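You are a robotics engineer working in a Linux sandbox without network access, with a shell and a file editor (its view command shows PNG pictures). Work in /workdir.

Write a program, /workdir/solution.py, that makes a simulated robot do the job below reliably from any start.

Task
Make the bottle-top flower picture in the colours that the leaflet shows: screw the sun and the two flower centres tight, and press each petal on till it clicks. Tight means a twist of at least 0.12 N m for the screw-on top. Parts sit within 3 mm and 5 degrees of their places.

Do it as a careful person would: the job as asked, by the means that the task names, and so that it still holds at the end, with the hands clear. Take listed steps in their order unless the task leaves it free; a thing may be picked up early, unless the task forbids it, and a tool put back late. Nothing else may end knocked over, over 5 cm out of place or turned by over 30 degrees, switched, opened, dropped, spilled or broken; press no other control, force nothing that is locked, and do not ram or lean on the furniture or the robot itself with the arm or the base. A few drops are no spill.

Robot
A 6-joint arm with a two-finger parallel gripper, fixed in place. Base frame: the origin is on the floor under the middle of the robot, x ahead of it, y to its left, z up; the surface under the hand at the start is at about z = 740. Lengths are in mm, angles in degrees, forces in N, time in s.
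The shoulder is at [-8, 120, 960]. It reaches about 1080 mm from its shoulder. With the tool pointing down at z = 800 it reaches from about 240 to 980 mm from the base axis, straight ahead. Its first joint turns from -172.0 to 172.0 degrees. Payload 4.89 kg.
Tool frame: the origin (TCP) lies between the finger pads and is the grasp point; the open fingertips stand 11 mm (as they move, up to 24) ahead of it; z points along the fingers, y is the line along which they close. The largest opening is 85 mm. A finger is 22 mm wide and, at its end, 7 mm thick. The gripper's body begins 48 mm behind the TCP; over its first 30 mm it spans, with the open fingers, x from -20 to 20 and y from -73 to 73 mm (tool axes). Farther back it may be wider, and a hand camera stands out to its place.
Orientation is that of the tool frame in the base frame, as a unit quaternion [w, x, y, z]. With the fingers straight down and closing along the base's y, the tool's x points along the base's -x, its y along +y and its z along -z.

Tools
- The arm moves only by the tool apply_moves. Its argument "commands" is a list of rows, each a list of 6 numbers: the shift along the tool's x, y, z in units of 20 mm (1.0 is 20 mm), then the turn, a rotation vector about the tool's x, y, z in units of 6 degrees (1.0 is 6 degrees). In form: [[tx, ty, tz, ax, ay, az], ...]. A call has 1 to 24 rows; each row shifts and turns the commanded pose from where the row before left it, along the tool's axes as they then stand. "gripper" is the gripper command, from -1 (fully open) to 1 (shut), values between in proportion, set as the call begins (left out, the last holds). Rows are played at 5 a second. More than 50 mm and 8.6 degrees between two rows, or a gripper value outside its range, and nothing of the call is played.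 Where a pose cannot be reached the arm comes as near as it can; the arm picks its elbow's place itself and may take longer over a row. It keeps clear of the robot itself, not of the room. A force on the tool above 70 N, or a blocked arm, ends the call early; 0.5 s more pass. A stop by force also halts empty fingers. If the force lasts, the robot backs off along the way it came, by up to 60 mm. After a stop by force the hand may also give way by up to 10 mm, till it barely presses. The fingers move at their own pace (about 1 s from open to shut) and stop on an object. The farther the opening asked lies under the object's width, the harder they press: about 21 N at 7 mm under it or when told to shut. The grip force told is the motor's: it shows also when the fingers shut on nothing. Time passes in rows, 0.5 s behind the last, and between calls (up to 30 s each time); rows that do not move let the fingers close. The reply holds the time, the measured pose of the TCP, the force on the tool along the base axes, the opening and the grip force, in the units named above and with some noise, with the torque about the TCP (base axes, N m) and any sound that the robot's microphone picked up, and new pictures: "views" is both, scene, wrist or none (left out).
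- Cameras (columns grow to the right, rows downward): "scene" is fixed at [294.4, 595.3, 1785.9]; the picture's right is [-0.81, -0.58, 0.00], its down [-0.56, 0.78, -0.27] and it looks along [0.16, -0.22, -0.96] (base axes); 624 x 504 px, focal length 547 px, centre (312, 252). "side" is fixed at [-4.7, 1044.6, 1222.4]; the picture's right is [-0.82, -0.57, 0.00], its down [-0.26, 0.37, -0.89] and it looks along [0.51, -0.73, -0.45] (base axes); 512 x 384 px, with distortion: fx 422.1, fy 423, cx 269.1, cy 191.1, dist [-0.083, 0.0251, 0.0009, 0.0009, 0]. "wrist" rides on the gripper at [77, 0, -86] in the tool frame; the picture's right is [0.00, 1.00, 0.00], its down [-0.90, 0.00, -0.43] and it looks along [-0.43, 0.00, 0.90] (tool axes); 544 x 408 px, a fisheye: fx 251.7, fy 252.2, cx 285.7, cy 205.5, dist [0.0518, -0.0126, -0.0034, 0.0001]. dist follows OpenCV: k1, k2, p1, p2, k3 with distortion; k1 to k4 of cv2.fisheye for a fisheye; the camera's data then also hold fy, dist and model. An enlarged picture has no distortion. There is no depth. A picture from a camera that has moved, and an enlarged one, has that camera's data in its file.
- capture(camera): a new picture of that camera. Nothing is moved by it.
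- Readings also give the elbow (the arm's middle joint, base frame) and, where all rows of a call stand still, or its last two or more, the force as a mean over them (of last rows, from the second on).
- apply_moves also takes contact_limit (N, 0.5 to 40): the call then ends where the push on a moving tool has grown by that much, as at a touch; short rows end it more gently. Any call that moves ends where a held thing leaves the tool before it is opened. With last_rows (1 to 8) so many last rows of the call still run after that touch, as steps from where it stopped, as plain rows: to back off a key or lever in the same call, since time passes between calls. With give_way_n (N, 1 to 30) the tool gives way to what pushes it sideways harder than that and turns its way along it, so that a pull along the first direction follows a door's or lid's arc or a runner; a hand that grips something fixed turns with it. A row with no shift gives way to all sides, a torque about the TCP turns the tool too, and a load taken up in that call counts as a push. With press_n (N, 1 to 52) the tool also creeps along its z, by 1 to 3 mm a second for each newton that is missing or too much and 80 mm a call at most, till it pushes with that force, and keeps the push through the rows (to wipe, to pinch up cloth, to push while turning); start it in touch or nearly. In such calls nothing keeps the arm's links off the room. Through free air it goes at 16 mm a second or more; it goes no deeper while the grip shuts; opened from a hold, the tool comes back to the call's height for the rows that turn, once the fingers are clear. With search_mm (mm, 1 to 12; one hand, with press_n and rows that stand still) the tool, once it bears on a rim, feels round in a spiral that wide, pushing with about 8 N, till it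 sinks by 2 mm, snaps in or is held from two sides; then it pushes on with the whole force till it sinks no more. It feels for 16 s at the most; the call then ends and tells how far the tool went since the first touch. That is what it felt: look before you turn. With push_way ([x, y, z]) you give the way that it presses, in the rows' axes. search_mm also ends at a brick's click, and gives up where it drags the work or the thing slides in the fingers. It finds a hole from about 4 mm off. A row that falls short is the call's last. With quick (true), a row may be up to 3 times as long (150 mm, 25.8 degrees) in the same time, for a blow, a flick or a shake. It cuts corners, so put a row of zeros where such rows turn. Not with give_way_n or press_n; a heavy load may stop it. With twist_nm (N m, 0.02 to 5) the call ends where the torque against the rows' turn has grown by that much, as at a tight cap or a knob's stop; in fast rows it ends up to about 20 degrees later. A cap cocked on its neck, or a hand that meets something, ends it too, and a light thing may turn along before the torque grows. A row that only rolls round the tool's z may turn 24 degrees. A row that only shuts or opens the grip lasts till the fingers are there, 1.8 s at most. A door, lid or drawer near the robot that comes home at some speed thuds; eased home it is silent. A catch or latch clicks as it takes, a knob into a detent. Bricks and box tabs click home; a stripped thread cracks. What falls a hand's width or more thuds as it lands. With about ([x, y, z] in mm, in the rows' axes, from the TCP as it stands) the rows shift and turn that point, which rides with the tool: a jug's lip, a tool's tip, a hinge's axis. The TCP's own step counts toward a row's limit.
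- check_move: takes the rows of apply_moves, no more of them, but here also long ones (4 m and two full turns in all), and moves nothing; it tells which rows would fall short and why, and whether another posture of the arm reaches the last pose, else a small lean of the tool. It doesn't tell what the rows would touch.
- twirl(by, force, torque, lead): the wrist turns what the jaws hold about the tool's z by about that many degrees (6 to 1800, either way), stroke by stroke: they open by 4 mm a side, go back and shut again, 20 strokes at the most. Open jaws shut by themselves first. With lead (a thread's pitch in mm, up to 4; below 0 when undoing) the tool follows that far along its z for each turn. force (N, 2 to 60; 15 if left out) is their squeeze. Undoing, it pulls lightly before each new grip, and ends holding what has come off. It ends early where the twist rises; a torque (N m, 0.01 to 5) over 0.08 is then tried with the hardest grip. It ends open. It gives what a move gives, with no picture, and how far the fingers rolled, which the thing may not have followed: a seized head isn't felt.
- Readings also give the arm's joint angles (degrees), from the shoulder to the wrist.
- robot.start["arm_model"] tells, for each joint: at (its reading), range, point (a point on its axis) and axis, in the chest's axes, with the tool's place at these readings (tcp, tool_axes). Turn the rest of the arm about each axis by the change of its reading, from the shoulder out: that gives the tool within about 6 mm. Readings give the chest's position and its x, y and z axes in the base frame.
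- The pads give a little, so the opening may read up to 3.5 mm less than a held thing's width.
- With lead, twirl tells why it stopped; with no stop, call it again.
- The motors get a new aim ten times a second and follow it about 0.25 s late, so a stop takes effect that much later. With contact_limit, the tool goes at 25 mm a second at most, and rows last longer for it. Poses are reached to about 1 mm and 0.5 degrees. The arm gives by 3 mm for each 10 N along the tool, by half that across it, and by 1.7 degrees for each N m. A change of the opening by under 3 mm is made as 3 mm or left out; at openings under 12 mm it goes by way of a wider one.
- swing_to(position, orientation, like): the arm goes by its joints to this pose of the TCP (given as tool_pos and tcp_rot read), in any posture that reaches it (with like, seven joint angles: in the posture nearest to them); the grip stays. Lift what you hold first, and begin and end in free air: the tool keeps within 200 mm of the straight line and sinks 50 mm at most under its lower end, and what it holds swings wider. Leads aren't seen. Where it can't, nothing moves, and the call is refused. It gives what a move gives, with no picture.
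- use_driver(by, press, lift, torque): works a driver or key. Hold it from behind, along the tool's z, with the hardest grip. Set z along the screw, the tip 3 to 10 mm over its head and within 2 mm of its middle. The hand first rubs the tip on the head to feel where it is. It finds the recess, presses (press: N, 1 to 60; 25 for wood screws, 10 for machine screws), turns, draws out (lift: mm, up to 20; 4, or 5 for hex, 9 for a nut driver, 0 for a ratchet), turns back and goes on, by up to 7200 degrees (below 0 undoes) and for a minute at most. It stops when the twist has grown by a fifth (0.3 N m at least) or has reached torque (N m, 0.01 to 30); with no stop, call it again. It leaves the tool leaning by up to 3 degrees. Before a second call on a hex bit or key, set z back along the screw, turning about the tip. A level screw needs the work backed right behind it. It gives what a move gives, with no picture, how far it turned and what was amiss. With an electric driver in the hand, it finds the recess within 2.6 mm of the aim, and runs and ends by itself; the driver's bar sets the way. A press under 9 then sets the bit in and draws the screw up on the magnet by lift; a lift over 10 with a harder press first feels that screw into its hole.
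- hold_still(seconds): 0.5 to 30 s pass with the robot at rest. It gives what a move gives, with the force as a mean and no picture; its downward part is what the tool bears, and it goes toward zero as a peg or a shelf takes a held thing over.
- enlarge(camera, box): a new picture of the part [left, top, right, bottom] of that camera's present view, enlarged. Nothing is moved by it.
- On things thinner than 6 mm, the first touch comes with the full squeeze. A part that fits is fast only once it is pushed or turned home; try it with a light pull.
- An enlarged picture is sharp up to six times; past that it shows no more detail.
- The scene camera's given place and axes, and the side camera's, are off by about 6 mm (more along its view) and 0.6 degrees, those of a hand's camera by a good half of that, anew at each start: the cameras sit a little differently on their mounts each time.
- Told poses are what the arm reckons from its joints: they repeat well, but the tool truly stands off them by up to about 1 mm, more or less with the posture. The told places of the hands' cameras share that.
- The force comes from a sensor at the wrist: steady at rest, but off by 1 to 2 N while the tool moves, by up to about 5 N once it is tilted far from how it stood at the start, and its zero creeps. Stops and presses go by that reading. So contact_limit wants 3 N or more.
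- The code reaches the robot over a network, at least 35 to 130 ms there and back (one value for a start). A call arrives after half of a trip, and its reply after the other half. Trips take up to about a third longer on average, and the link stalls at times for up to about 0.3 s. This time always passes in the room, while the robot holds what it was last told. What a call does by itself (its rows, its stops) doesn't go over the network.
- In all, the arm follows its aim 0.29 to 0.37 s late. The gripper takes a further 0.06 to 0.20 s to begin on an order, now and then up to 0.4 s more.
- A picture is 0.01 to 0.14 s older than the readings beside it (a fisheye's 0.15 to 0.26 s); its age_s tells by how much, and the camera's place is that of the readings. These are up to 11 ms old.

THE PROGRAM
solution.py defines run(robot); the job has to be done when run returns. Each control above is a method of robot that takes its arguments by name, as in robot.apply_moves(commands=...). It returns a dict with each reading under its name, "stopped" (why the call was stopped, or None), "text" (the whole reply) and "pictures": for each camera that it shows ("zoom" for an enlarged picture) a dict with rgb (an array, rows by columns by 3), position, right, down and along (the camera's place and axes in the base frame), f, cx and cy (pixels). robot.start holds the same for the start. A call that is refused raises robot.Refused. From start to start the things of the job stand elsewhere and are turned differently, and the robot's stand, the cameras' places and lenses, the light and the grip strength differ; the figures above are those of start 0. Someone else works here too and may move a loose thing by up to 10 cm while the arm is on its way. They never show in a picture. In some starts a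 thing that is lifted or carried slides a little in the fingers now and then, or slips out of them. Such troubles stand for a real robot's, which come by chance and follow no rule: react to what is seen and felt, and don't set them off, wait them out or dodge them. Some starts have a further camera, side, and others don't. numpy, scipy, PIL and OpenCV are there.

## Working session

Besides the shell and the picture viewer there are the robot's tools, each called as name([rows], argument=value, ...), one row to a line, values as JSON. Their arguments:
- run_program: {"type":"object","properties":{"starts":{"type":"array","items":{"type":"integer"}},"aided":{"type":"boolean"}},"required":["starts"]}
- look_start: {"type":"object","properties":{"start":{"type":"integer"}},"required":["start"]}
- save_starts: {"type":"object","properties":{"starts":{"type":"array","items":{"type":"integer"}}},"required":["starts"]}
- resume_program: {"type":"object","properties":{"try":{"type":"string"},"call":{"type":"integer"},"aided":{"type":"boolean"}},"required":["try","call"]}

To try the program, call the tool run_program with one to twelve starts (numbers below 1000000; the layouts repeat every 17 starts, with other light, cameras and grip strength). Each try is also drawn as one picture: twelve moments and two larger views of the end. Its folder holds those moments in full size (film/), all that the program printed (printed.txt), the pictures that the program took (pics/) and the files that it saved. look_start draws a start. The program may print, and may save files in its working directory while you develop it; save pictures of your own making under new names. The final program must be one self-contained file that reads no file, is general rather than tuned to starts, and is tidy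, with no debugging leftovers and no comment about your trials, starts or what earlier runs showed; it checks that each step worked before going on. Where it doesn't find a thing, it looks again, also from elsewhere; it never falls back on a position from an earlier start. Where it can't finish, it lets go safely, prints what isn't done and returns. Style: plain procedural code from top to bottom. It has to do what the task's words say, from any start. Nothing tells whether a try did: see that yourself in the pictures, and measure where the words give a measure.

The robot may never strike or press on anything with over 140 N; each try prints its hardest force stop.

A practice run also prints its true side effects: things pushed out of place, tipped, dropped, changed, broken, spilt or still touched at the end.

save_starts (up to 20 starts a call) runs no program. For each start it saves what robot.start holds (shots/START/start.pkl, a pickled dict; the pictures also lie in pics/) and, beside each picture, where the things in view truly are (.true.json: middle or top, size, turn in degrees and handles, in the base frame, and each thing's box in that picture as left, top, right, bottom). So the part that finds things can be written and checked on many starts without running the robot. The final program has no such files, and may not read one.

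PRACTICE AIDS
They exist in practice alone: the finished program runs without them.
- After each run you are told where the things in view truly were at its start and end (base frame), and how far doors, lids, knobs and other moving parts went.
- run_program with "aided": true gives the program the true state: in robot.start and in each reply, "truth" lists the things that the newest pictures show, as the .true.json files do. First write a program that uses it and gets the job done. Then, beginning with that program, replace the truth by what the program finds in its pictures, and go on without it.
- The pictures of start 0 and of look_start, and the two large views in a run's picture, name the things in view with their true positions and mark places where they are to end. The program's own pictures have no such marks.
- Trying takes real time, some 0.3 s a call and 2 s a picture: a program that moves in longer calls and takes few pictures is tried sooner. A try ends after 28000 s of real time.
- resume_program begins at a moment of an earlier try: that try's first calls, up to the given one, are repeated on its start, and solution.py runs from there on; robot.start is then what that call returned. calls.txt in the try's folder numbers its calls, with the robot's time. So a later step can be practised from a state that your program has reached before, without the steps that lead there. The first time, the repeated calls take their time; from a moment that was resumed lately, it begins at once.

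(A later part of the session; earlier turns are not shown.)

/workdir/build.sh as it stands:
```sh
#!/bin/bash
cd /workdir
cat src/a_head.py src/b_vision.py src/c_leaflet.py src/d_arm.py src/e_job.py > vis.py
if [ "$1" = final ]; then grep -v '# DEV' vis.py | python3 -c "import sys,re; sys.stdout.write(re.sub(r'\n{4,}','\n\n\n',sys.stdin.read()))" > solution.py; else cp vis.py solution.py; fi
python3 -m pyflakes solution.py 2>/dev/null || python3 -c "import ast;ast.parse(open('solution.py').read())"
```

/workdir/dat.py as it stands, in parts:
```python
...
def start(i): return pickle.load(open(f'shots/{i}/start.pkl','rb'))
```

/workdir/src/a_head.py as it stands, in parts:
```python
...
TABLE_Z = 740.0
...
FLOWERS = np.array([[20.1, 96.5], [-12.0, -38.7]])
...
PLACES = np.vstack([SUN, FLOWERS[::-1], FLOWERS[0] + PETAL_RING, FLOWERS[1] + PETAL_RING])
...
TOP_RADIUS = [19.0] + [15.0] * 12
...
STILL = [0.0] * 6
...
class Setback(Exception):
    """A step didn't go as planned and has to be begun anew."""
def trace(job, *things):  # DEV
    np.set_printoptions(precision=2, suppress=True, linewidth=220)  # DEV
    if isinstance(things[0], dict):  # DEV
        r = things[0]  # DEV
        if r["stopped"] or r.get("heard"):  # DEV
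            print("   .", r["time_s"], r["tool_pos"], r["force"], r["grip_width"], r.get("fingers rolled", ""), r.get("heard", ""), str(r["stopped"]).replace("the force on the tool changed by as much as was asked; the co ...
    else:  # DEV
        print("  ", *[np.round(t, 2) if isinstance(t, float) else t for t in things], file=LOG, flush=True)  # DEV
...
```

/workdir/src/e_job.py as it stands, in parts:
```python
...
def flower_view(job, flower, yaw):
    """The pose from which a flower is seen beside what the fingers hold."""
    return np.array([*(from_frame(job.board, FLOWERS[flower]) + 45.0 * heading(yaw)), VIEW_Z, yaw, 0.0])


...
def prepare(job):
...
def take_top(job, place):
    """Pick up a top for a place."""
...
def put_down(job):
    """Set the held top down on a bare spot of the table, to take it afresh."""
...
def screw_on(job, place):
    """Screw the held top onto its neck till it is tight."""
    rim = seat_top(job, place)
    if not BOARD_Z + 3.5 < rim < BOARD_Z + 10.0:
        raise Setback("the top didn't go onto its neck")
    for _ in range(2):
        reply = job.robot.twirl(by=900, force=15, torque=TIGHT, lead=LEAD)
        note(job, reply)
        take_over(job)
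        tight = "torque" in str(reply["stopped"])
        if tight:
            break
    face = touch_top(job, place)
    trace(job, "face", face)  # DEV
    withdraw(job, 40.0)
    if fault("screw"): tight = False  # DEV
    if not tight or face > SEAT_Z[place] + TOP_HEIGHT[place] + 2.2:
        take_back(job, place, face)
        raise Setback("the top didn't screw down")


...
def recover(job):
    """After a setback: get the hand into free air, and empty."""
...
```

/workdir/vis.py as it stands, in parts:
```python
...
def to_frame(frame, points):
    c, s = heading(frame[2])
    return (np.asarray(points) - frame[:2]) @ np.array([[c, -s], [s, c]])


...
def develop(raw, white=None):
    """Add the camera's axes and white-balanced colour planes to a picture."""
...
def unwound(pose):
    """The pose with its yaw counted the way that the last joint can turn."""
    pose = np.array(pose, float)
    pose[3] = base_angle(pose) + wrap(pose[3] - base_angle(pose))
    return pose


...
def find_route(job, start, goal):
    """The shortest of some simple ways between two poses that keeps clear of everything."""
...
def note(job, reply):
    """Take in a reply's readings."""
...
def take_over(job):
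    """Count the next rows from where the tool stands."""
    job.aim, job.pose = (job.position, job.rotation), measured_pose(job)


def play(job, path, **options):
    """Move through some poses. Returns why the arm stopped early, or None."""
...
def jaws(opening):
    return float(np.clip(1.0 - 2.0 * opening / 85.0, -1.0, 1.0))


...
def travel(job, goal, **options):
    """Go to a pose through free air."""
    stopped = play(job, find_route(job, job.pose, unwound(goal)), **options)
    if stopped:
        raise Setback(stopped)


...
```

run_program(starts=[3,5,6,7,8,9,10,11,13,16,21,29])

```text
start 3: the program ran to its end; ended at 610 s after 294 calls; force stops 0; side effects: none; picture: runs/017_start3/film.png
truly, at the start (base frame, mm): screw-on top middle [438.0, 347.0, 747.0], turned -91.0 degrees; screw-on top middle [742.0, 93.0, 747.0], turned -179.0 degrees; screw-on top middle [864.0, 42.0, 747.0], turned 147.0 degrees; press-on top middle [662.0, 714.0, 746.0], turned 149.0 degrees; press-on top middle [693.0, -3.0, 746.0], turned -58.0 degrees; press-on top middle [588.0, 717.0, 746.0], turned 35.0 degrees; press-on top middle [419.0, 509.0, 746.0], turned -94.0 degrees; press-on top middle [390.0, 208.0, 746.0], turned -131.0 degrees; press-on top middle [384.0, 385.0, 746.0], turned -78.0 degrees; press-on top middle [580.0, 110.0, 746.0], turned 50.0 degrees; press-on top middle [547.0, 49.0, 746.0], turned -100.0 degrees; press-on top middle [583.0, 578.0, 746.0], turned -157.0 degrees; press-on top middle [455.0, 632.0, 746.0], turned -125.0 degrees; picture board middle [598.0, 350.0, 757.0], turned -90.0 degrees
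truly, at the end (base frame, mm): screw-on top middle [619.0, 445.0, 770.0], turned 80.0 degrees; screw-on top middle [583.0, 311.0, 770.0], turned -17.0 degrees; screw-on top middle [661.0, 221.0, 770.0], turned -2.0 degrees; press-on top middle [585.0, 471.0, 766.0], turned 112.0 degrees; press-on top middle [631.0, 405.0, 766.0], turned -78.0 degrees; press-on top middle [661.0, 444.0, 766.0], turned 20.0 degrees; press-on top middle [584.0, 422.0, 766.0], turned -141.0 degrees; press-on top middle [633.0, 485.0, 766.0], turned -110.0 degrees; press-on top middle [625.0, 310.0, 766.0], turned -93.0 degrees; press-on top middle [597.0, 351.0, 766.0], turned 86.0 degrees; press-on top middle [549.0, 287.0, 766.0], turned -88.0 degrees; press-on top middle [550.0, 337.0, 766.0], turned 170.0 degrees; press-on top middle [595.0, 271.0, 766.0], turned -103.0 degrees; picture board middle [596.0, 351.0, 757.0], turned -92.0 degrees; flower picture leaflet middle [852.0, 344.0, 873.0], turned -91.0 degrees
The leaflet shows: orange, white, yellow, purple, pink, purple, purple, pink, red, blue, red, red, blue
Setback: the purple top has been moved
Done: all tops are fitted.

start 5: the program ran to its end; ended at 548 s after 267 calls; force stops 0; side effects: none; picture: runs/017_start5/film.png
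truly, at the start (base frame, mm): screw-on top middle [719.0, 567.0, 747.0], turned -135.0 degrees; screw-on top middle [536.0, 85.0, 747.0], turned -38.0 degrees; screw-on top middle [894.0, 23.0, 747.0], turned -70.0 degrees; press-on top middle [484.0, 299.0, 746.0], turned 64.0 degrees; press-on top middle [730.0, -9.0, 746.0], turned 130.0 degrees; press-on top middle [431.0, 297.0, 746.0], turned -94.0 degrees; press-on top middle [473.0, 358.0, 746.0], turned -17.0 degrees; press-on top middle [667.0, 15.0, 746.0], turned 117.0 degrees; press-on top middle [612.0, 538.0, 746.0], turned 27.0 degrees; press-on top middle [691.0, 88.0, 746.0], turned 7.0 degrees; press-on top middle [475.0, 87.0, 746.0], turned -104.0 degrees; press-on top middle [390.0, 460.0, 746.0], turned 21.0 degrees; press-on top middle [534.0, 603.0, 746.0], turned 68.0 degrees
truly, at the end (base frame, mm): screw-on top middle [668.0, 395.0, 769.0], turned 33.0 degrees; screw-on top middle [636.0, 260.0, 770.0], turned -120.0 degrees; screw-on top middle [716.0, 172.0, 770.0], turned 71.0 degrees; press-on top middle [710.0, 395.0, 766.0], turned 74.0 degrees; press-on top middle [681.0, 355.0, 766.0], turned 104.0 degrees; press-on top middle [634.0, 370.0, 766.0], turned -109.0 degrees; press-on top middle [634.0, 419.0, 766.0], turned -41.0 degrees; press-on top middle [681.0, 435.0, 766.0], turned 159.0 degrees; press-on top middle [678.0, 260.0, 766.0], turned 24.0 degrees; press-on top middle [649.0, 300.0, 766.0], turned 43.0 degrees; press-on top middle [602.0, 285.0, 766.0], turned -94.0 degrees; press-on top middle [602.0, 235.0, 766.0], turned -12.0 degrees; press-on top middle [649.0, 220.0, 766.0], turned 92.0 degrees; picture board middle [648.0, 300.0, 757.0], turned -90.0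 degrees; flower picture leaflet middle [917.0, 300.0, 873.0], turned -90.0 degrees
The leaflet shows: orange, white, yellow, purple, pink, purple, purple, pink, red, blue, red, red, blue
Done: all tops are fitted.

start 6: the program ran to its end; ended at 559 s after 270 calls; force stops 0; side effects: none; picture: runs/017_start6/film.png
truly, at the start (base frame, mm): screw-on top middle [644.0, 594.0, 747.0], turned -170.0 degrees; screw-on top middle [716.0, -12.0, 747.0], turned 7.0 degrees; screw-on top middle [414.0, 157.0, 747.0], turned 2.0 degrees; press-on top middle [793.0, 513.0, 746.0], turned -39.0 degrees; press-on top middle [740.0, -64.0, 746.0], turned -113.0 degrees; press-on top middle [500.0, 586.0, 746.0], turned 147.0 degrees; press-on top middle [532.0, 506.0, 746.0], turned -49.0 degrees; press-on top middle [563.0, -21.0, 746.0], turned 46.0 degrees; press-on top middle [428.0, 421.0, 746.0], turned 2.0 degrees; press-on top middle [646.0, -43.0, 746.0], turned -162.0 degrees; press-on top middle [452.0, -106.0, 746.0], turned -45.0 degrees; press-on top middle [322.0, 520.0, 746.0], turned 50.0 degrees; press-on top middle [375.0, 273.0, 746.0], turned -96.0 degrees; picture board middle [598.0, 250.0, 757.0], turned -90.0 degrees; flower picture leaflet middle [850.0, 248.0, 873.0], turned -91.0 degrees
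truly, at the end (base frame, mm): screw-on top middle [617.0, 344.0, 770.0], turned -7.0 degrees; screw-on top middle [584.0, 210.0, 770.0], turned -138.0 degrees; screw-on top middle [664.0, 121.0, 770.0], turned -175.0 degrees; press-on top middle [583.0, 369.0, 766.0], turned -108.0 degrees; press-on top middle [630.0, 304.0, 766.0], turned -131.0 degrees; press-on top middle [583.0, 320.0, 766.0], turned 112.0 degrees; press-on top middle [659.0, 344.0, 766.0], turned -55.0 degrees; press-on top middle [630.0, 384.0, 766.0], turned 97.0 degrees; press-on top middle [626.0, 209.0, 766.0], turned -4.0 degrees; press-on top middle [597.0, 170.0, 766.0], turned -177.0 degrees; press-on top middle [550.0, 234.0, 766.0], turned -8.0 degrees; press-on top middle [550.0, 185.0, 766.0], turned 4.0 degrees; press-on top middle [597.0, 249.0, 766.0], turned -162.0 degrees; picture board middle [597.0, 250.0, 757.0], turned -90.0 degrees; flower picture leaflet middle [850.0, 248.0, 873.0], turned -91.0 degrees
The leaflet shows: orange, white, yellow, purple, pink, purple, purple, pink, red, blue, red, red, blue
Done: all tops are fitted.

start 7: the program ran to its end; ended at 577 s after 296 calls; force stops 0; side effects: none; picture: runs/017_start7/film.png
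truly, at the start (base frame, mm): screw-on top middle [755.0, 508.0, 747.0], turned 109.0 degrees; screw-on top middle [306.0, 179.0, 747.0], turned 30.0 degrees; screw-on top middle [754.0, -78.0, 747.0], turned -122.0 degrees; press-on top middle [560.0, 616.0, 746.0], turned -170.0 degrees; press-on top middle [568.0, 66.0, 746.0], turned -133.0 degrees; press-on top middle [612.0, 700.0, 746.0], turned -7.0 degrees; press-on top middle [678.0, 535.0, 746.0], turned -95.0 degrees; press-on top middle [623.0, -10.0, 746.0], turned 172.0 degrees; press-on top middle [790.0, 656.0, 746.0], turned -83.0 degrees; press-on top middle [639.0, 80.0, 746.0], turned -155.0 degrees; press-on top middle [515.0, -105.0, 746.0], turned -159.0 degrees; press-on top middle [480.0, 527.0, 746.0], turned -17.0 degrees; press-on top middle [625.0, 539.0, 746.0], turned 155.0 degrees; picture board middle [598.0, 300.0, 757.0], turned -90.0 degrees
truly, at the end (base frame, mm): screw-on top middle [618.0, 395.0, 770.0], turned -54.0 degrees; screw-on top middle [585.0, 261.0, 770.0], turned -136.0 degrees; screw-on top middle [664.0, 172.0, 770.0], turned 80.0 degrees; press-on top middle [584.0, 420.0, 766.0], turned 154.0 degrees; press-on top middle [631.0, 435.0, 766.0], turned -94.0 degrees; press-on top middle [584.0, 371.0, 766.0], turned -40.0 degrees; press-on top middle [660.0, 395.0, 766.0], turned -95.0 degrees; press-on top middle [631.0, 355.0, 766.0], turned 154.0 degrees; press-on top middle [551.0, 286.0, 766.0], turned -122.0 degrees; press-on top middle [598.0, 300.0, 766.0], turned -116.0 degrees; press-on top middle [550.0, 236.0, 766.0], turned -125.0 degrees; press-on top middle [627.0, 260.0, 766.0], turned -23.0 degrees; press-on top middle [597.0, 221.0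, 766.0], turned 82.0 degrees; picture board middle [597.0, 301.0, 757.0], turned -91.0 degrees; flower picture leaflet middle [850.0, 246.0, 873.0], turned -98.0 degrees
The leaflet shows: orange, white, yellow, purple, pink, purple, purple, pink, red, blue, red, red, blue
Setback: stopped in row 5: the held thing left the tool; the commanded pose is now the measured one
Done: all tops are fitted.

start 8: the program ran to its end; ended at 644 s after 315 calls; force stops 0; side effects: none; picture: runs/017_start8/film.png
truly, at the start (base frame, mm): screw-on top middle [599.0, 709.0, 747.0], turned 0.0 degrees; screw-on top middle [444.0, 133.0, 747.0], turned -162.0 degrees; screw-on top middle [671.0, 120.0, 747.0], turned 100.0 degrees; press-on top middle [512.0, 712.0, 746.0], turned -114.0 degrees; press-on top middle [399.0, 318.0, 746.0], turned 99.0 degrees; press-on top middle [809.0, 708.0, 746.0], turned -61.0 degrees; press-on top middle [426.0, 591.0, 746.0], turned 20.0 degrees; press-on top middle [698.0, 184.0, 746.0], turned -11.0 degrees; press-on top middle [369.0, 591.0, 746.0], turned -175.0 degrees; press-on top middle [509.0, 179.0, 746.0], turned 78.0 degrees; press-on top middle [607.0, 92.0, 746.0], turned -119.0 degrees; press-on top middle [426.0, 399.0, 746.0], turned -165.0 degrees; press-on top middle [434.0, 511.0, 746.0], turned 94.0 degrees; picture board middle [598.0, 400.0, 757.0], turned -90.0 degrees
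truly, at the end (base frame, mm): screw-on top middle [617.0, 494.0, 770.0], turned 161.0 degrees; screw-on top middle [582.0, 360.0, 770.0], turned 41.0 degrees; screw-on top middle [660.0, 270.0, 769.0], turned -103.0 degrees; press-on top middle [583.0, 520.0, 766.0], turned -159.0 degrees; press-on top middle [631.0, 534.0, 766.0], turned 105.0 degrees; press-on top middle [582.0, 470.0, 766.0], turned -38.0 degrees; press-on top middle [659.0, 493.0, 766.0], turned 2.0 degrees; press-on top middle [629.0, 454.0, 766.0], turned 43.0 degrees; press-on top middle [548.0, 385.0, 766.0], turned 137.0 degrees; press-on top middle [594.0, 320.0, 766.0], turned 39.0 degrees; press-on top middle [547.0, 336.0, 766.0], turned -109.0 degrees; press-on top middle [624.0, 359.0, 766.0], turned -168.0 degrees; press-on top middle [596.0, 400.0, 766.0], turned 85.0 degrees; picture board middle [595.0, 400.0, 757.0], turned -91.0 degrees; flower picture leaflet middle [877.0, 349.0, 873.0], turned -91.0 degrees
The leaflet shows: orange, white, yellow, purple, pink, purple, purple, pink, red, blue, red, red, blue
Setback: the top didn't screw down
Done: all tops are fitted.

start 9: the program ran to its end; ended at 608 s after 296 calls; force stops 0; side effects: none; picture: runs/017_start9/film.png
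truly, at the start (base frame, mm): screw-on top middle [650.0, 527.0, 747.0], turned 3.0 degrees; screw-on top middle [509.0, -69.0, 747.0], turned 57.0 degrees; screw-on top middle [414.0, -80.0, 747.0], turned 55.0 degrees; press-on top middle [794.0, 462.0, 746.0], turned 101.0 degrees; press-on top middle [529.0, -5.0, 746.0], turned 73.0 degrees; press-on top middle [356.0, 513.0, 746.0], turned -50.0 degrees; press-on top middle [475.0, 496.0, 746.0], turned 125.0 degrees; press-on top middle [576.0, -73.0, 746.0], turned 122.0 degrees; press-on top middle [444.0, 212.0, 746.0], turned -11.0 degrees; press-on top middle [726.0, -67.0, 746.0], turned 42.0 degrees; press-on top middle [809.0, -51.0, 746.0], turned 18.0 degrees; press-on top middle [448.0, 423.0, 746.0], turned 118.0 degrees; press-on top middle [546.0, 545.0, 746.0], turned -111.0 degrees
truly, at the end (base frame, mm): screw-on top middle [617.0, 343.0, 770.0], turned 18.0 degrees; screw-on top middle [585.0, 208.0, 770.0], turned -110.0 degrees; screw-on top middle [666.0, 120.0, 770.0], turned -146.0 degrees; press-on top middle [583.0, 318.0, 766.0], turned 83.0 degrees; press-on top middle [630.0, 303.0, 766.0], turned 56.0 degrees; press-on top middle [583.0, 367.0, 766.0], turned -95.0 degrees; press-on top middle [659.0, 343.0, 766.0], turned 119.0 degrees; press-on top middle [630.0, 383.0, 766.0], turned 141.0 degrees; press-on top middle [627.0, 208.0, 766.0], turned 10.0 degrees; press-on top middle [599.0, 168.0, 766.0], turned 27.0 degrees; press-on top middle [552.0, 183.0, 766.0], turned 81.0 degrees; press-on top middle [551.0, 232.0, 766.0], turned 85.0 degrees; press-on top middle [598.0, 248.0, 766.0], turned -113.0 degrees; picture board middle [597.0, 248.0, 757.0], turned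 -90.0 degrees; flower picture leaflet middle [828.0, 215.0, 873.0], turned -88.0 degrees
The leaflet shows: orange, white, yellow, purple, pink, purple, purple, pink, red, blue, red, red, blue
Setback: no white top lies where one seemed to be
Setback: the pink top has been moved
Done: all tops are fitted.

start 10: the program ran to its end; ended at 577 s after 284 calls; force stops 0; side effects: none; picture: runs/017_start10/film.png
truly, at the start (base frame, mm): screw-on top middle [655.0, 580.0, 747.0], turned -88.0 degrees; screw-on top middle [543.0, -115.0, 747.0], turned -48.0 degrees; screw-on top middle [456.0, -18.0, 747.0], turned 89.0 degrees; press-on top middle [591.0, 556.0, 746.0], turned -102.0 degrees; press-on top middle [745.0, 62.0, 746.0], turned -7.0 degrees; press-on top middle [743.0, 569.0, 746.0], turned -121.0 degrees; press-on top middle [741.0, 322.0, 746.0], turned -100.0 degrees; press-on top middle [656.0, -76.0, 746.0], turned 2.0 degrees; press-on top middle [673.0, 657.0, 746.0], turned 65.0 degrees; press-on top middle [607.0, -25.0, 746.0], turned 169.0 degrees; press-on top middle [499.0, 71.0, 746.0], turned -83.0 degrees; press-on top middle [524.0, 517.0, 746.0], turned 113.0 degrees; press-on top middle [454.0, 533.0, 746.0], turned 76.0 degrees; spindle gear middle [528.0, 710.0, 769.0], turned -90.0 degrees
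truly, at the end (base frame, mm): screw-on top middle [618.0, 395.0, 770.0], turned 84.0 degrees; screw-on top middle [586.0, 260.0, 770.0], turned -148.0 degrees; screw-on top middle [665.0, 172.0, 770.0], turned -67.0 degrees; press-on top middle [584.0, 420.0, 766.0], turned -135.0 degrees; press-on top middle [631.0, 435.0, 766.0], turned 32.0 degrees; press-on top middle [584.0, 370.0, 766.0], turned -136.0 degrees; press-on top middle [660.0, 395.0, 766.0], turned -79.0 degrees; press-on top middle [631.0, 355.0, 766.0], turned -13.0 degrees; press-on top middle [552.0, 235.0, 766.0], turned 32.0 degrees; press-on top middle [598.0, 220.0, 766.0], turned 151.0 degrees; press-on top middle [552.0, 285.0, 766.0], turned -71.0 degrees; press-on top middle [628.0, 260.0, 766.0], turned 107.0 degrees; press-on top middle [599.0, 300.0, 766.0], turned 66.0 degrees; picture board middle [598.0, 300.0, 757.0], turned -90.0 degrees; flower picture leaflet middle [873.0, 317.0, 873.0], turned -92.0 degrees
The leaflet shows: orange, white, yellow, purple, pink, purple, purple, pink, red, blue, red, red, blue
Setback: the top has slid in the fingers
Done: all tops are fitted.

start 11: the program ran to its end; ended at 561 s after 272 calls; force stops 0; side effects: none; picture: runs/017_start11/film.png
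truly, at the start (base frame, mm): screw-on top middle [884.0, 71.0, 747.0], turned -68.0 degrees; screw-on top middle [641.0, -431.0, 747.0], turned 26.0 degrees; screw-on top middle [823.0, -475.0, 747.0], turned 66.0 degrees; press-on top middle [935.0, 128.0, 746.0], turned 63.0 degrees; press-on top middle [595.0, -522.0, 746.0], turned 50.0 degrees; press-on top middle [466.0, -207.0, 746.0], turned -43.0 degrees; press-on top middle [527.0, 55.0, 746.0], turned 76.0 degrees; press-on top middle [694.0, -502.0, 746.0], turned -69.0 degrees; press-on top middle [721.0, 192.0, 746.0], turned -43.0 degrees; press-on top middle [708.0, -593.0, 746.0], turned -108.0 degrees; press-on top middle [515.0, -319.0, 746.0], turned 35.0 degrees; press-on top middle [724.0, 80.0, 746.0], turned -139.0 degrees; press-on top middle [616.0, 14.0, 746.0], turned 122.0 degrees; picture board middle [698.0, -200.0, 757.0], turned -90.0 degrees
truly, at the end (base frame, mm): screw-on top middle [718.0, -104.0, 770.0], turned 103.0 degrees; screw-on top middle [686.0, -239.0, 770.0], turned -153.0 degrees; screw-on top middle [765.0, -327.0, 770.0], turned -105.0 degrees; press-on top middle [684.0, -129.0, 766.0], turned 60.0 degrees; press-on top middle [731.0, -144.0, 766.0], turned 70.0 degrees; press-on top middle [760.0, -104.0, 766.0], turned 41.0 degrees; press-on top middle [684.0, -79.0, 766.0], turned 82.0 degrees; press-on top middle [731.0, -64.0, 766.0], turned -89.0 degrees; press-on top middle [652.0, -264.0, 766.0], turned -48.0 degrees; press-on top middle [699.0, -279.0, 766.0], turned -93.0 degrees; press-on top middle [728.0, -239.0, 766.0], turned 53.0 degrees; press-on top middle [652.0, -214.0, 766.0], turned -140.0 degrees; press-on top middle [699.0, -199.0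, 766.0], turned 65.0 degrees; picture board middle [698.0, -199.0, 757.0], turned -90.0 degrees; flower picture leaflet middle [973.0, -215.0, 873.0], turned -93.0 degrees
The leaflet shows: orange, white, yellow, purple, pink, purple, purple, pink, red, blue, red, red, blue
Done: all tops are fitted.

start 13: the program ran to its end; ended at 561 s after 273 calls; force stops 0; side effects: none; picture: runs/017_start13/film.png
truly, at the start (base frame, mm): screw-on top middle [676.0, -306.0, 747.0], turned -56.0 degrees; screw-on top middle [207.0, -621.0, 747.0], turned 10.0 degrees; screw-on top middle [274.0, -583.0, 747.0], turned -87.0 degrees; press-on top middle [861.0, -347.0, 746.0], turned -18.0 degrees; press-on top middle [150.0, -526.0, 746.0], turned 81.0 degrees; press-on top middle [489.0, -271.0, 746.0], turned 73.0 degrees; press-on top middle [536.0, -170.0, 746.0], turned 71.0 degrees; press-on top middle [262.0, -847.0, 746.0], turned -38.0 degrees; press-on top middle [640.0, -114.0, 746.0], turned -2.0 degrees; press-on top middle [345.0, -763.0, 746.0], turned -73.0 degrees; press-on top middle [286.0, -468.0, 746.0], turned 22.0 degrees; press-on top middle [345.0, -380.0, 746.0], turned 59.0 degrees; press-on top middle [630.0, -217.0, 746.0], turned -105.0 degrees; spindle gear middle [734.0, -154.0, 769.0], turned -135.0 degrees; double gear middle [837.0, -129.0, 755.0], turned -135.0 degrees
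truly, at the end (base frame, mm): screw-on top middle [578.0, -442.0, 770.0], turned 107.0 degrees; screw-on top middle [457.0, -510.0, 770.0], turned -142.0 degrees; screw-on top middle [447.0, -629.0, 770.0], turned 108.0 degrees; press-on top middle [537.0, -434.0, 766.0], turned -37.0 degrees; press-on top middle [616.0, -425.0, 766.0], turned 158.0 degrees; press-on top middle [606.0, -473.0, 766.0], turned 43.0 degrees; press-on top middle [573.0, -400.0, 766.0], turned 59.0 degrees; press-on top middle [557.0, -479.0, 766.0], turned -35.0 degrees; press-on top middle [416.0, -502.0, 766.0], turned -28.0 degrees; press-on top middle [495.0, -493.0, 766.0], turned -112.0 degrees; press-on top middle [452.0, -469.0, 766.0], turned 48.0 degrees; press-on top middle [486.0, -541.0, 766.0], turned 50.0 degrees; press-on top middle [437.0, -547.0, 766.0], turned -153.0 degrees; picture board middle [495.0, -492.0, 757.0], turned -137.0 degrees; flower picture leaflet middle [693.0, -649.0, 873.0], turned -138.0 degrees
The leaflet shows: orange, white, yellow, purple, pink, purple, purple, pink, red, blue, red, red, blue
Done: all tops are fitted.

start 16: the program ran to its end; ended at 615 s after 308 calls; force stops 0; side effects: none; picture: runs/017_start16/film.png
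truly, at the start (base frame, mm): screw-on top middle [765.0, 336.0, 747.0], turned 125.0 degrees; screw-on top middle [672.0, -295.0, 747.0], turned 141.0 degrees; screw-on top middle [992.0, -288.0, 747.0], turned 52.0 degrees; press-on top middle [906.0, 266.0, 746.0], turned 19.0 degrees; press-on top middle [984.0, -395.0, 746.0], turned -67.0 degrees; press-on top middle [437.0, 53.0, 746.0], turned -123.0 degrees; press-on top middle [584.0, 139.0, 746.0], turned 57.0 degrees; press-on top middle [570.0, -319.0, 746.0], turned -177.0 degrees; press-on top middle [857.0, 178.0, 746.0], turned -170.0 degrees; press-on top middle [833.0, -311.0, 746.0], turned 22.0 degrees; press-on top middle [846.0, -409.0, 746.0], turned -34.0 degrees; press-on top middle [665.0, 189.0, 746.0], turned -17.0 degrees; press-on top middle [754.0, 175.0, 746.0], turned -123.0 degrees; picture board middle [748.0, -50.0, 757.0], turned -90.0 degrees
truly, at the end (base frame, mm): screw-on top middle [768.0, 44.0, 770.0], turned -48.0 degrees; screw-on top middle [735.0, -91.0, 770.0], turned -15.0 degrees; screw-on top middle [814.0, -180.0, 770.0], turned -117.0 degrees; press-on top middle [734.0, 69.0, 766.0], turned 4.0 degrees; press-on top middle [780.0, 4.0, 766.0], turned -64.0 degrees; press-on top middle [733.0, 19.0, 766.0], turned -114.0 degrees; press-on top middle [810.0, 43.0, 766.0], turned 26.0 degrees; press-on top middle [781.0, 84.0, 766.0], turned -102.0 degrees; press-on top middle [777.0, -91.0, 766.0], turned 158.0 degrees; press-on top middle [747.0, -131.0, 766.0], turned 17.0 degrees; press-on top middle [700.0, -115.0, 766.0], turned 7.0 degrees; press-on top middle [701.0, -66.0, 766.0], turned -28.0 degrees; press-on top middle [748.0, -51.0, 766.0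], turned -93.0 degrees; picture board middle [747.0, -51.0, 757.0], turned -90.0 degrees; flower picture leaflet middle [1010.0, -15.0, 873.0], turned -93.0 degrees
The leaflet shows: orange, white, yellow, purple, pink, purple, purple, pink, red, blue, red, red, blue
Done: all tops are fitted.

start 21: the program ran to its end; ended at 609 s after 295 calls; force stops 0; side effects: none; picture: runs/017_start21/film.png
truly, at the start (base frame, mm): screw-on top middle [488.0, 637.0, 747.0], turned -21.0 degrees; screw-on top middle [875.0, 52.0, 747.0], turned 96.0 degrees; screw-on top middle [683.0, 97.0, 747.0], turned 9.0 degrees; press-on top middle [428.0, 437.0, 746.0], turned 112.0 degrees; press-on top middle [585.0, 21.0, 746.0], turned 91.0 degrees; press-on top middle [728.0, 609.0, 746.0], turned -176.0 degrees; press-on top middle [495.0, 571.0, 746.0], turned 49.0 degrees; press-on top middle [605.0, 81.0, 746.0], turned -20.0 degrees; press-on top middle [570.0, 578.0, 746.0], turned 166.0 degrees; press-on top middle [698.0, -67.0, 746.0], turned 13.0 degrees; press-on top middle [721.0, 14.0, 746.0], turned 121.0 degrees; press-on top middle [599.0, 641.0, 746.0], turned 32.0 degrees; press-on top middle [888.0, 609.0, 746.0], turned -22.0 degrees
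truly, at the end (base frame, mm): screw-on top middle [669.0, 446.0, 770.0], turned 38.0 degrees; screw-on top middle [633.0, 312.0, 770.0], turned -78.0 degrees; screw-on top middle [710.0, 222.0, 770.0], turned -154.0 degrees; press-on top middle [711.0, 445.0, 766.0], turned 107.0 degrees; press-on top middle [681.0, 406.0, 766.0], turned 66.0 degrees; press-on top middle [634.0, 422.0, 766.0], turned 154.0 degrees; press-on top middle [636.0, 472.0, 766.0], turned 7.0 degrees; press-on top middle [683.0, 486.0, 766.0], turned 17.0 degrees; press-on top middle [675.0, 311.0, 766.0], turned 157.0 degrees; press-on top middle [647.0, 352.0, 766.0], turned 61.0 degrees; press-on top middle [598.0, 288.0, 766.0], turned 133.0 degrees; press-on top middle [600.0, 338.0, 766.0], turned -7.0 degrees; press-on top middle [645.0, 272.0, 766.0], turned 2.0 degrees; picture board middle [646.0, 352.0, 757.0], turned -92.0 degrees; flower picture leaflet middle [912.0, 345.0, 873.0], turned -86.0 degrees
The leaflet shows: orange, white, yellow, purple, pink, purple, purple, pink, red, blue, red, red, blue
Done: all tops are fitted.

start 29: the program ran to its end; ended at 620 s after 327 calls; force stops 0; side effects: none; picture: runs/017_start29/film.png
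truly, at the start (base frame, mm): screw-on top middle [444.0, 393.0, 747.0], turned 23.0 degrees; screw-on top middle [728.0, 105.0, 747.0], turned -84.0 degrees; screw-on top middle [664.0, 120.0, 747.0], turned 161.0 degrees; press-on top middle [758.0, 625.0, 746.0], turned -150.0 degrees; press-on top middle [437.0, 293.0, 746.0], turned -65.0 degrees; press-on top middle [645.0, 650.0, 746.0], turned -100.0 degrees; press-on top middle [600.0, 598.0, 746.0], turned 11.0 degrees; press-on top middle [803.0, 68.0, 746.0], turned 177.0 degrees; press-on top middle [444.0, 582.0, 746.0], turned 67.0 degrees; press-on top middle [346.0, 226.0, 746.0], turned -104.0 degrees; press-on top middle [565.0, -16.0, 746.0], turned -97.0 degrees; press-on top middle [725.0, 694.0, 746.0], turned -72.0 degrees; press-on top middle [603.0, 740.0, 746.0], turned 124.0 degrees; spindle gear middle [528.0, 760.0, 769.0], turned -90.0 degrees; picture board middle [598.0, 350.0, 757.0], turned -90.0 degrees
truly, at the end (base frame, mm): screw-on top middle [618.0, 445.0, 770.0], turned -164.0 degrees; screw-on top middle [584.0, 310.0, 770.0], turned 84.0 degrees; screw-on top middle [663.0, 221.0, 770.0], turned -9.0 degrees; press-on top middle [583.0, 421.0, 766.0], turned 174.0 degrees; press-on top middle [631.0, 485.0, 766.0], turned -53.0 degrees; press-on top middle [584.0, 470.0, 766.0], turned -136.0 degrees; press-on top middle [660.0, 444.0, 766.0], turned 2.0 degrees; press-on top middle [630.0, 405.0, 766.0], turned -156.0 degrees; press-on top middle [626.0, 310.0, 766.0], turned 53.0 degrees; press-on top middle [598.0, 350.0, 766.0], turned -89.0 degrees; press-on top middle [551.0, 335.0, 766.0], turned -73.0 degrees; press-on top middle [550.0, 286.0, 766.0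], turned -111.0 degrees; press-on top middle [597.0, 270.0, 766.0], turned 149.0 degrees; picture board middle [597.0, 350.0, 757.0], turned -91.0 degrees; flower picture leaflet middle [847.0, 350.0, 873.0], turned -91.0 degrees
The leaflet shows: orange, white, yellow, purple, pink, purple, purple, pink, red, blue, red, red, blue
Setback: the top has slid in the fingers
Done: all tops are fitted.
```

```bash
cd /workdir && for s in 7 8 10 29 9; do echo "## $s"; grep -E -B6 -A9 "SETBACK" runs/017_start$s/trace.txt | cut -c1-170; done; grep -c "rim again" runs/017_*/trace.txt | tr '\n' ' '; grep -h check runs/017_*/trace.txt | awk '{print $2,$3}' | sort -k2 -n | head -5
```

```text
## 7
   face 772.1
   == place 12
   top blue [626.59 538.92] [ 0.06 -0.33] [1.]
   grip [626.59 538.92 767.    33.     0.  ] 0 [40.61]
   top blue [626.39 538.66] [-0.2  -0.26] [1.]
   . 540.9 [625.9, 539.4, 846.4] [-1.5, -0.5, 0.2] 0.0   stopped in row 5: the held thing left the tool; the commanded pose is now the measured one
   SETBACK stopped in row 5: the held thing left the tool; the commanded pose is now the measured one [625.9  539.4  846.4   33.24  -0.19]
   top blue [628.48 540.65] [ 0.02 -0.25] [1.]
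   grip [628.48 540.65 767.    33.     0.  ] 0 [41.]
   top blue [628.15 540.64] [-0.32 -0.01] [1.]
   hold [ 0.21 -0.37 27.2 ] [0.08 0.23] [1.]
   board [0.3  0.04 0.17] [0.3 1.  0.  0.  0.  0.  0.5 0.4 1.  0.9 1.  1.  1. ]
   . 562.6 [597.9, 220.3, 788.7] [-2.7, -1.4, 2.4] 30.0   stopped in row 7: touch
   rim 761.5 [ 0.27 -0.11]
   . 568.1 [597.7, 220.3, 797.4] [-1.7, -0.5, 1.5] 0.0   stopped in row 5: touch
   face 773.4
## 8
   rim 766.4 [0.23 0.47]
   . 61.4 [666.5, 272.6, 806.5] [1.2, -0.2, -0.3] 0.0 150.0  the grip shut on nothing
   . 63.6 [666.5, 272.6, 806.5] [0.9, 0.0, -0.2] 0.0 0.0  the jaws are shut, and hold nothing
   . 69.1 [666.6, 272.7, 806.6] [0.9, -0.4, -0.2] 0.0   stopped in row 3: touch
   face 782.6
   . 83.9 [667.2, 273.0, 804.4] [0.6, 0.7, -0.7] 37.6 -120.0  it has come off its thread and is still held
   SETBACK the top didn't screw down [667.2  273.   814.4  162.28   0.  ]
   put down [639.12 159.59 771.   165.     0.  ] 40.0
   . 93.2 [639.6, 159.3, 772.0] [0.4, 0.5, -0.5] 37.6   stopped in row 15: touch
   top orange [640.03 159.99] [-0.29 -0.13] [1.]
   grip [640.03 159.99 771.     3.     0.  ] 0 [39.6]
   top orange [640.17 160.13] [0.14 0.15] [1.]
   hold [-0.35 -0.35 31.3 ] [0.02 0.08] [0.94]
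   board [ 0.09 -0.24  0.13] [0.5 0.  0.  0.2 1.  0.7 1.  1.  1.  1. ]
   . 117.2 [667.7, 272.8, 797.8] [0.9, -0.3, 0.3] 37.6   stopped in row 6: touch
   rim 766.5 [-0.18  0.44]
## 10
   face 776.5
   == place 1
   top white [ 543.2  -114.88] [-0.17  0.25] [1.]
   grip [ 543.2  -114.88  771.    -30.      0.  ] 0 [45.]
   top white [ 544.11 -114.83] [0.91 0.05] [1.]
   hold [-0.01  0.52 31.6 ] [-1.49 -0.1 ] [0.88]
   SETBACK the top has slid in the fingers [629.22 273.45 835.    18.     0.  ]
   put down [639.09  57.87 771.6   15.     0.  ] 40.51
   . 120.5 [639.5, 57.8, 769.8] [0.1, 0.3, 1.5] 29.6   stopped in row 15: touch
   top white [639.18  57.8 ] [-0.2   0.23] [1.]
   grip [639.18  57.8  771.    -6.     0.  ] 0 [40.58]
   top white [639.7   57.71] [ 0.52 -0.09] [1.]
   hold [ 0.25 -0.86 31.6 ] [0.48 0.04] [0.94]
   board [ 0.24  0.69 -0.15] [0.6 0.9 0.  0.  0.6 1.  0.9 1.  1.  1.  1. ]
   . 140.0 [586.9, 260.3, 798.1] [-0.5, 0.0, 0.5] 29.6   stopped in row 6: touch
   rim 766.5 [-0.12 -0.13]
## 29
   . 461.4 [598.1, 349.6, 795.1] [-3.4, -1.7, 16.6] 0.0  snap None
   == place 10
   top red [564.24 -16.11] [-0.04  0.07] [1.]
   grip [564.24 -16.11 767.   -18.     0.  ] 0 [41.]
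   top red [564.25 -16.01] [0.01 0.1 ] [1.]
   hold [-1.05 -0.52 27.8 ] [ 0.27 -0.57] [1.]
   SETBACK the top has slid in the fingers [628.94 311.84 835.     3.     0.  ]
   put down [632.3  108.04 767.8    0.     0.  ] 39.49
   . 486.1 [632.5, 107.6, 767.5] [1.5, 0.3, 1.8] 29.7   stopped in row 15: touch
   top red [632.58 106.57] [-0.07 -0.02] [1.]
   grip [632.58 106.57 767.    -3.     0.  ] 0 [40.96]
   top red [632.24 106.65] [-0.35  0.09] [1.]
   hold [-0.31 -0.49 27.2 ] [-0.61 -0.49] [1.]
   board [-0.1   0.15  0.  ] [0.8 0.9 0.  0.3 0.  0.  0.3 1.  0.8 1.  1.  1.  1. ]
   . 505.2 [550.1, 335.4, 788.4] [1.6, -0.4, 0.9] 29.7   stopped in row 7: touch
   rim 761.2 [0.58 0.19]
## 9
   . 43.0 [667.2, 121.2, 797.9] [0.5, 0.0, -1.6] 37.9   stopped in row 6: touch
   rim 766.6 [-0.32  0.08]
   . 93.9 [666.8, 121.2, 794.4] [0.0, 0.2, -0.1] 56.9 583.0  the twist at the wrist rose to the torque asked for
   . 99.5 [666.7, 121.1, 801.1] [0.2, 0.3, 0.9] 0.0   stopped in row 5: touch
   face 777.1
   == place 1
   SETBACK no white top lies where one seemed to be [754.15  12.62 851.    33.     0.  ]
   top white [509.42 -70.88] [-0.24  0.21] [1.]
   grip [509.42 -70.88 771.   -27.     0.  ] 0 [45.]
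   top white [509.31 -69.99] [-0.11  0.89] [1.]
   hold [ 0.4  -0.47 31.7 ] [0.61 0.04] [0.94]
   board [0.64 0.23 0.03] [0.5 0.  0.  0.  0.  0.3 0.9 1.  1.  1.  1. ]
   . 121.4 [588.0, 209.1, 798.1] [-0.3, 0.1, 0.7] 29.5   stopped in row 6: touch
   rim 766.4 [ 0.19 -0.03]
   . 171.4 [587.2, 209.0, 795.0] [-0.2, -0.1, -0.1] 44.9 542.0  the twist at the wrist rose to the torque asked for
   . 176.7 [587.0, 209.1, 801.2] [0.1, 0.0, 1.2] 0.0   stopped in row 5: touch
--
   face 773.8
   . 281.9 [661.0, 343.4, 796.4] [-4.8, -1.9, 13.8] 0.0  snap None
   == place 4
   top pink [528.98  -6.07] [-0.08 -0.  ] [1.]
   grip [528.98  -6.07 767.   -18.     0.  ] 0 [41.]
   top pink [528.98  -6.07] [0. 0.] [0.]
   SETBACK the pink top has been moved [528.98  -6.07 791.   -18.     0.  ]
   top pink [576.97 -73.9 ] [-0.06  0.04] [1.]
   grip [576.97 -73.9  767.    15.     0.  ] 38 [41.]
   top pink [576.59 -73.56] [-0.38  0.34] [1.]
   hold [ 0.27  0.38 27.2 ] [0.21 0.18] [1.]
   board [-0.18  0.06 -0.01] [0.  0.  1.  1.  1.  1.  1.  1.  0.  0.4 0.  0.  0. ]
   . 313.1 [632.5, 384.0, 788.7] [-0.1, -0.5, 0.9] 29.5   stopped in row 7: touch
   rim 761.5 [0.05 0.77]
   . 319.1 [632.5, 383.9, 797.8] [0.2, -0.3, 1.5] 0.0   stopped in row 5: touch
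   face 773.8
runs/017_start10/trace.txt:0 runs/017_start11/trace.txt:0 runs/017_start13/trace.txt:0 runs/017_start16/trace.txt:2 runs/017_start21/trace.txt:1 runs/017_start29/trace.txt:0 runs/017_start3/trace.txt:0 runs/017_start5/trace.txt:0 runs/017_start6/trace.txt:1 runs/017_start7/trace.txt:0 runs/017_start8/trace.txt:0 runs/017_start9/trace.txt:1 0 1.0
0 1.0
0 1.0
0 1.0
0 1.0
```

```bash
cd /workdir && cat > stats.py <<'E'
import re,glob,sys,numpy as np
np.set_printoptions(precision=2,suppress=True,linewidth=200)
H=[];R=[];F=[];N=[];T=[]
for d in sorted(sum([glob.glob(f'runs/{a}_start*') for a in sys.argv[1:]],[])):
    place=None
    for l in open(d+'/trace.txt'):
        nums=[float(x) for x in re.findall(r'-?\d+\.?\d*(?:e-?\d+)?',l)]
        w=l.split()
        if w[0]=='==': place=int(w[2])
        if w[0]=='hold':
            H.append((place,nums[3]-nums[0],nums[4],nums[5]))
            if abs(nums[3]-nums[0])>1.1 or nums[5]<0.75: print(d,place,l.strip())
        if w[0]=='rim' and w[1]!='again': R.append((place,nums[0]))
        if w[0]=='rim' and (w[1]=='again' or nums[0]>(770 if place<3 else 763.5)): print(d,place,l.strip())
        if w[0]=='face': F.append((place,nums[0]))
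        if 'torque asked' in l: T.append(nums[8])
H=np.array(H);R=np.array(R);F=np.array(F)
q=[0,2,16,50,84,98,100]
print('hold dx',np.percentile(H[:,1],q),'y',np.percentile(H[:,2],q),'share',np.percentile(H[:,3],q))
for nm,A in (('rim',R),('face',F)):
    print(nm,'neck',np.percentile(A[A[:,0]<3,1],q),'peg',np.percentile(A[A[:,0]>=3,1],q))
print('twirl',np.percentile(T,q))
E
python3 stats.py 017; sed -n 25,36p runs/017_start8/calls.txt; sed -n 1,14p runs/017_start8/trace.txt | cut -c1-200
```

```text
runs/017_start10 1 hold [-0.01  0.52 31.6 ] [-1.49 -0.1 ] [0.88]
runs/017_start16 4 hold [ 0.63  0.17 26.2 ] [-0.49  0.03] [0.98]
runs/017_start16 4 rim 764.8 [0.61 0.49]
runs/017_start16 4 rim again 759.1 [1.72 1.28]
runs/017_start16 10 rim 767.5 [-0.03 -0.39]
runs/017_start16 10 rim again 761.6 [-1.01  0.15]
runs/017_start21 11 rim 768.01 [0.27 0.75]
runs/017_start21 11 rim again 761.5 [-0.07  0.06]
runs/017_start29 10 hold [-1.05 -0.52 27.8 ] [ 0.27 -0.57] [1.]
runs/017_start6 5 rim 767.2 [0.61 0.74]
runs/017_start6 5 rim again 761.2 [ 0.01 -1.12]
runs/017_start9 10 rim 767.6 [1.07 0.65]
runs/017_start9 10 rim again 761.3 [-0.97 -0.63]
hold dx [-1.48 -0.85 -0.4   0.01  0.36  0.74  1.32] y [-1.1  -0.96 -0.53  0.03  0.41  0.76  0.93] share [0.79 0.85 0.98 1.   1.   1.   1.  ]
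rim neck [766.1  766.17 766.3  766.5  766.7  766.94 767.3 ] peg [758.7  760.57 761.2  761.4  761.6  767.39 768.01]
face neck [776.4 776.4 776.5 776.9 777.4 779.5 782.6] peg [771.9  772.6  772.8  773.1  773.7  774.66 774.8 ]
twirl [483.  508.9 523.6 534.5 540.8 628.7 635. ]
25 36.4 s apply_moves
26 36.5 s enlarge
27 38.0 s apply_moves
28 39.7 s apply_moves
29 61.4 s twirl
30 63.6 s twirl
31 65.1 s apply_moves
32 66.1 s apply_moves
33 67.8 s apply_moves
34 69.1 s apply_moves
35 70.5 s apply_moves
36 72.2 s apply_moves
   calibrate [598.74 399.91  -0.02  -2.45   0.12   2.53   0.3   -0.4   -0.08] [10  5  5  5]
   leaflet [781.23 351.85  -1.22]
   == place 0
   top orange [672.36 121.01] [-0.31 -0.19] [1.]
   grip [672.36 121.01 771.     0.     0.  ] 0 [45.]
   top orange [672.02 121.01] [-0.34 -0.  ] [1.]
   hold [ 0.64  0.23 31.4 ] [0.23 0.2 ] [0.96]
   board [ 0.56 -0.29 -0.03] [0.5 0.  0.  0.2 1.  0.7 1.  1.  1.  1. ]
   . 39.7 [667.9, 272.9, 797.8] [0.6, 0.0, -5.7] 37.6   stopped in row 6: touch
   rim 766.4 [0.23 0.47]
   . 61.4 [666.5, 272.6, 806.5] [1.2, -0.2, -0.3] 0.0 150.0  the grip shut on nothing
   . 63.6 [666.5, 272.6, 806.5] [0.9, 0.0, -0.2] 0.0 0.0  the jaws are shut, and hold nothing
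   . 69.1 [666.6, 272.7, 806.6] [0.9, -0.4, -0.2] 0.0   stopped in row 3: touch
   face 782.6
```

```bash
cd /workdir && grep -h -B1 "^   rim 766" runs/01[357]_start*/trace.txt | grep touch | sed 's/.*\] \[\(.*\)\] .*/\1/' | awk -F, '{print $3}' | sort -n | tr '\n' ' '
cat > solution.py <<'E'
def p(tag,r): print(tag,r['time_s'],r['tool_pos'],r['force'],r['torque'],r['grip_width'],r.get('fingers rolled'),r['stopped'])
def run(robot):
    p('start',robot.start)
    p('still',robot.hold_still(seconds=1))
    p('press',robot.apply_moves(commands=[[0]*6]*3,press_n=2))
    for k in range(3): p('twirl',robot.twirl(by=75,force=15,torque=0.2,lead=3.0))
    r=robot.twirl(by=900,force=15,torque=0.2,lead=3.0); p('twirl',r); print(r['text'])
E
```

```text
 -5.7  -4.3  -3.3  -3.3  -3.2  -1.6  -0.1  0.0  0.1  0.1  0.2  0.2  0.3  0.4  0.5  0.5  0.5  0.6  0.6  0.6  0.7  0.7  0.7  0.8  0.8  0.8  0.8  0.8  0.8  0.8  0.9  0.9  0.9  1.0  1.0  1.0  1.1  1.1  1.1  1.1  1.1  1.1  1.2  1.2  1.2  1.2  1.3  1.3  1.3  1.5  1.6  1.9 
```

resume_program(try="017_start8", call=28)

```text
start 8: the program ran to its end; ended at 118 s after 6 calls; force stops 0; side effects: none; picture: runs/018_start8/film.png
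truly, at the start (base frame, mm): screw-on top middle [599.0, 709.0, 747.0], turned 0.0 degrees; screw-on top middle [444.0, 133.0, 747.0], turned -162.0 degrees; screw-on top middle [671.0, 120.0, 747.0], turned 100.0 degrees; press-on top middle [512.0, 712.0, 746.0], turned -114.0 degrees; press-on top middle [399.0, 318.0, 746.0], turned 99.0 degrees; press-on top middle [809.0, 708.0, 746.0], turned -61.0 degrees; press-on top middle [426.0, 591.0, 746.0], turned 20.0 degrees; press-on top middle [698.0, 184.0, 746.0], turned -11.0 degrees; press-on top middle [369.0, 591.0, 746.0], turned -175.0 degrees; press-on top middle [509.0, 179.0, 746.0], turned 78.0 degrees; press-on top middle [607.0, 92.0, 746.0], turned -119.0 degrees; press-on top middle [426.0, 399.0, 746.0], turned -165.0 degrees; press-on top middle [434.0, 511.0, 746.0], turned 94.0 degrees; picture board middle [598.0, 400.0, 757.0], turned -90.0 degrees
truly, at the end (base frame, mm): screw-on top middle [599.0, 709.0, 747.0], turned 0.0 degrees; screw-on top middle [444.0, 133.0, 747.0], turned -162.0 degrees; screw-on top middle [666.0, 272.0, 770.0], turned -77.0 degrees; press-on top middle [512.0, 712.0, 746.0], turned -114.0 degrees; press-on top middle [399.0, 318.0, 746.0], turned 99.0 degrees; press-on top middle [809.0, 708.0, 746.0], turned -61.0 degrees; press-on top middle [426.0, 591.0, 746.0], turned 20.0 degrees; press-on top middle [698.0, 184.0, 746.0], turned -11.0 degrees; press-on top middle [369.0, 591.0, 746.0], turned -175.0 degrees; press-on top middle [509.0, 179.0, 746.0], turned 78.0 degrees; press-on top middle [607.0, 92.0, 746.0], turned -119.0 degrees; press-on top middle [426.0, 399.0, 746.0], turned -165.0 degrees; press-on top middle [434.0, 511.0, 746.0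], turned 94.0 degrees; picture board middle [598.0, 400.0, 757.0], turned -90.0 degrees; flower picture leaflet middle [877.0, 349.0, 873.0], turned -91.0 degrees
start 39.7 [668.0, 273.0, 798.3] [0.6, 0.0, -5.7] [-0.05, 0.02, -0.02] 37.6 None stopped in row 6: the force on the tool changed by as much as was asked; the commanded pose now lies on the row's line, as far along as the tool got
still 41.3 [667.9, 273.1, 799.9] [0.4, 0.4, -1.2] [-0.03, 0.05, -0.01] 37.6 None None
press 42.6 [668.1, 273.0, 798.1] [-0.2, 0.5, 3.6] [-0.11, 0.13, -0.02] 37.6 None None
twirl 50.0 [667.1, 272.5, 795.6] [0.3, -0.1, -0.9] [0.02, 0.02, 0.0] 55.7 75.0 None
twirl 58.0 [666.7, 272.3, 794.9] [0.8, 0.5, -0.6] [-0.07, 0.11, 0.0] 55.7 75.0 None
twirl 80.4 [666.9, 272.4, 794.9] [1.0, 0.3, -0.8] [-0.04, 0.12, -0.02] 55.7 75.0 None
twirl 117.9 [666.6, 272.3, 793.2] [0.5, 0.2, -0.7] [-0.01, 0.07, -0.02] 55.7 306.0 the twist at the wrist rose to the torque asked for
time_s: 117.9
tool_pos: [666.6, 272.3, 793.2]
tcp_rot: [-0.006, 0.055, 0.998, 0.001]
force: [0.5, 0.2, -0.7]
mean force: [0.6, 0.32, -0.67]
torque: [-0.01, 0.07, -0.02]
grip_width: 55.7
grasp_force: 0.0
joint angles: [12.5, 37.7, 0.0, 93.8, 130.9, 89.7, 18.7]
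elbow: [313.2, 62.9, 1296.0]
chest position: [-0.0, -0.1, 960.0]
chest axes: [[1.0, 0.0, 0.0], [0.0, 1.0, 0.0], [0.0, 0.0, 1.0]]
fingers rolled: 306.0
strokes: 4
stopped: the twist at the wrist rose to the torque asked for
```

```bash
cd /workdir && python3 - <<'E'
p='src/e_job.py'; s=open(p).read()
s=s.replace('''        raise Setback("the top didn't go onto its neck")
''','''        raise Setback("the top didn't go onto its neck")
    note(job, job.robot.apply_moves(commands=[STILL] * 3, press_n=3))
''')
open(p,'w').write(s)
E
./build.sh && cat >> solution.py <<'E'

def run(robot):
    job = SimpleNamespace(robot=robot, board=None, leaflet=None, colours=None, white=None, mount=np.zeros(6),
                          filled={}, loose=[], refused=[], held=None, snapped=False, troubled=False)
    note(job, robot.start); take_over(job)
    lens = develop(robot.start["pictures"]["wrist"])
    job.lens = dict(lens, position=(lens["position"] - job.position) @ job.rotation, axes=job.rotation.T @ lens["axes"])
    prepare(job)
    rng=np.random.default_rng(int(robot.start['tool_pos'][0]*10))
    import pickle; data=[]
    for place in range(13):
        try:
            take_top(job,place)
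            if job.held.pitch: put_down(job); continue
            flower = np.linalg.norm(FLOWERS - PLACES[place], axis=1).argmin()
            goal=flower_view(job,flower,rng.uniform(-70,70)+job.board[2])
            path=find_route(job,job.pose,unwound(goal))
            k=rng.integers(1,len(path)+2)
            play(job,path[:k]); at=job.position.copy()
            rest=path[k:] if k<len(path) else path[-1:]
            play(job,rest,gripper=jaws(2*TOP_RADIUS[place]+4)); job.held=None
            travel(job,[*job.pose[:2],960,*job.pose[3:]])
            r=robot.capture(camera='scene'); r2=robot.capture(camera='wrist')
            T=[t for t in r['truth']+r2['truth'] if 'top' in t['name']]
            T=sorted({tuple(t['centre']):t for t in T}.values(),key=lambda t:np.hypot(*(np.array(t['centre'][:2])-at[:2])))
            new=[t for t in T if tuple(t['centre']) not in data]
            data+= [tuple(t['centre']) for t in T]
            print(place,k,len(path),to_frame(job.board,at[:2]).round(),[(to_frame(job.board,t['centre'][:2]).round().tolist(),t['centre'][2],t['tilt']) for t in new[:1]])
            job.loose=[(c,f) for c,f in job.loose if f[2]==TABLE_Z]
        except Setback as e:
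            print(place,'setback',e); recover(job)
E
```

```text
(no output)
```

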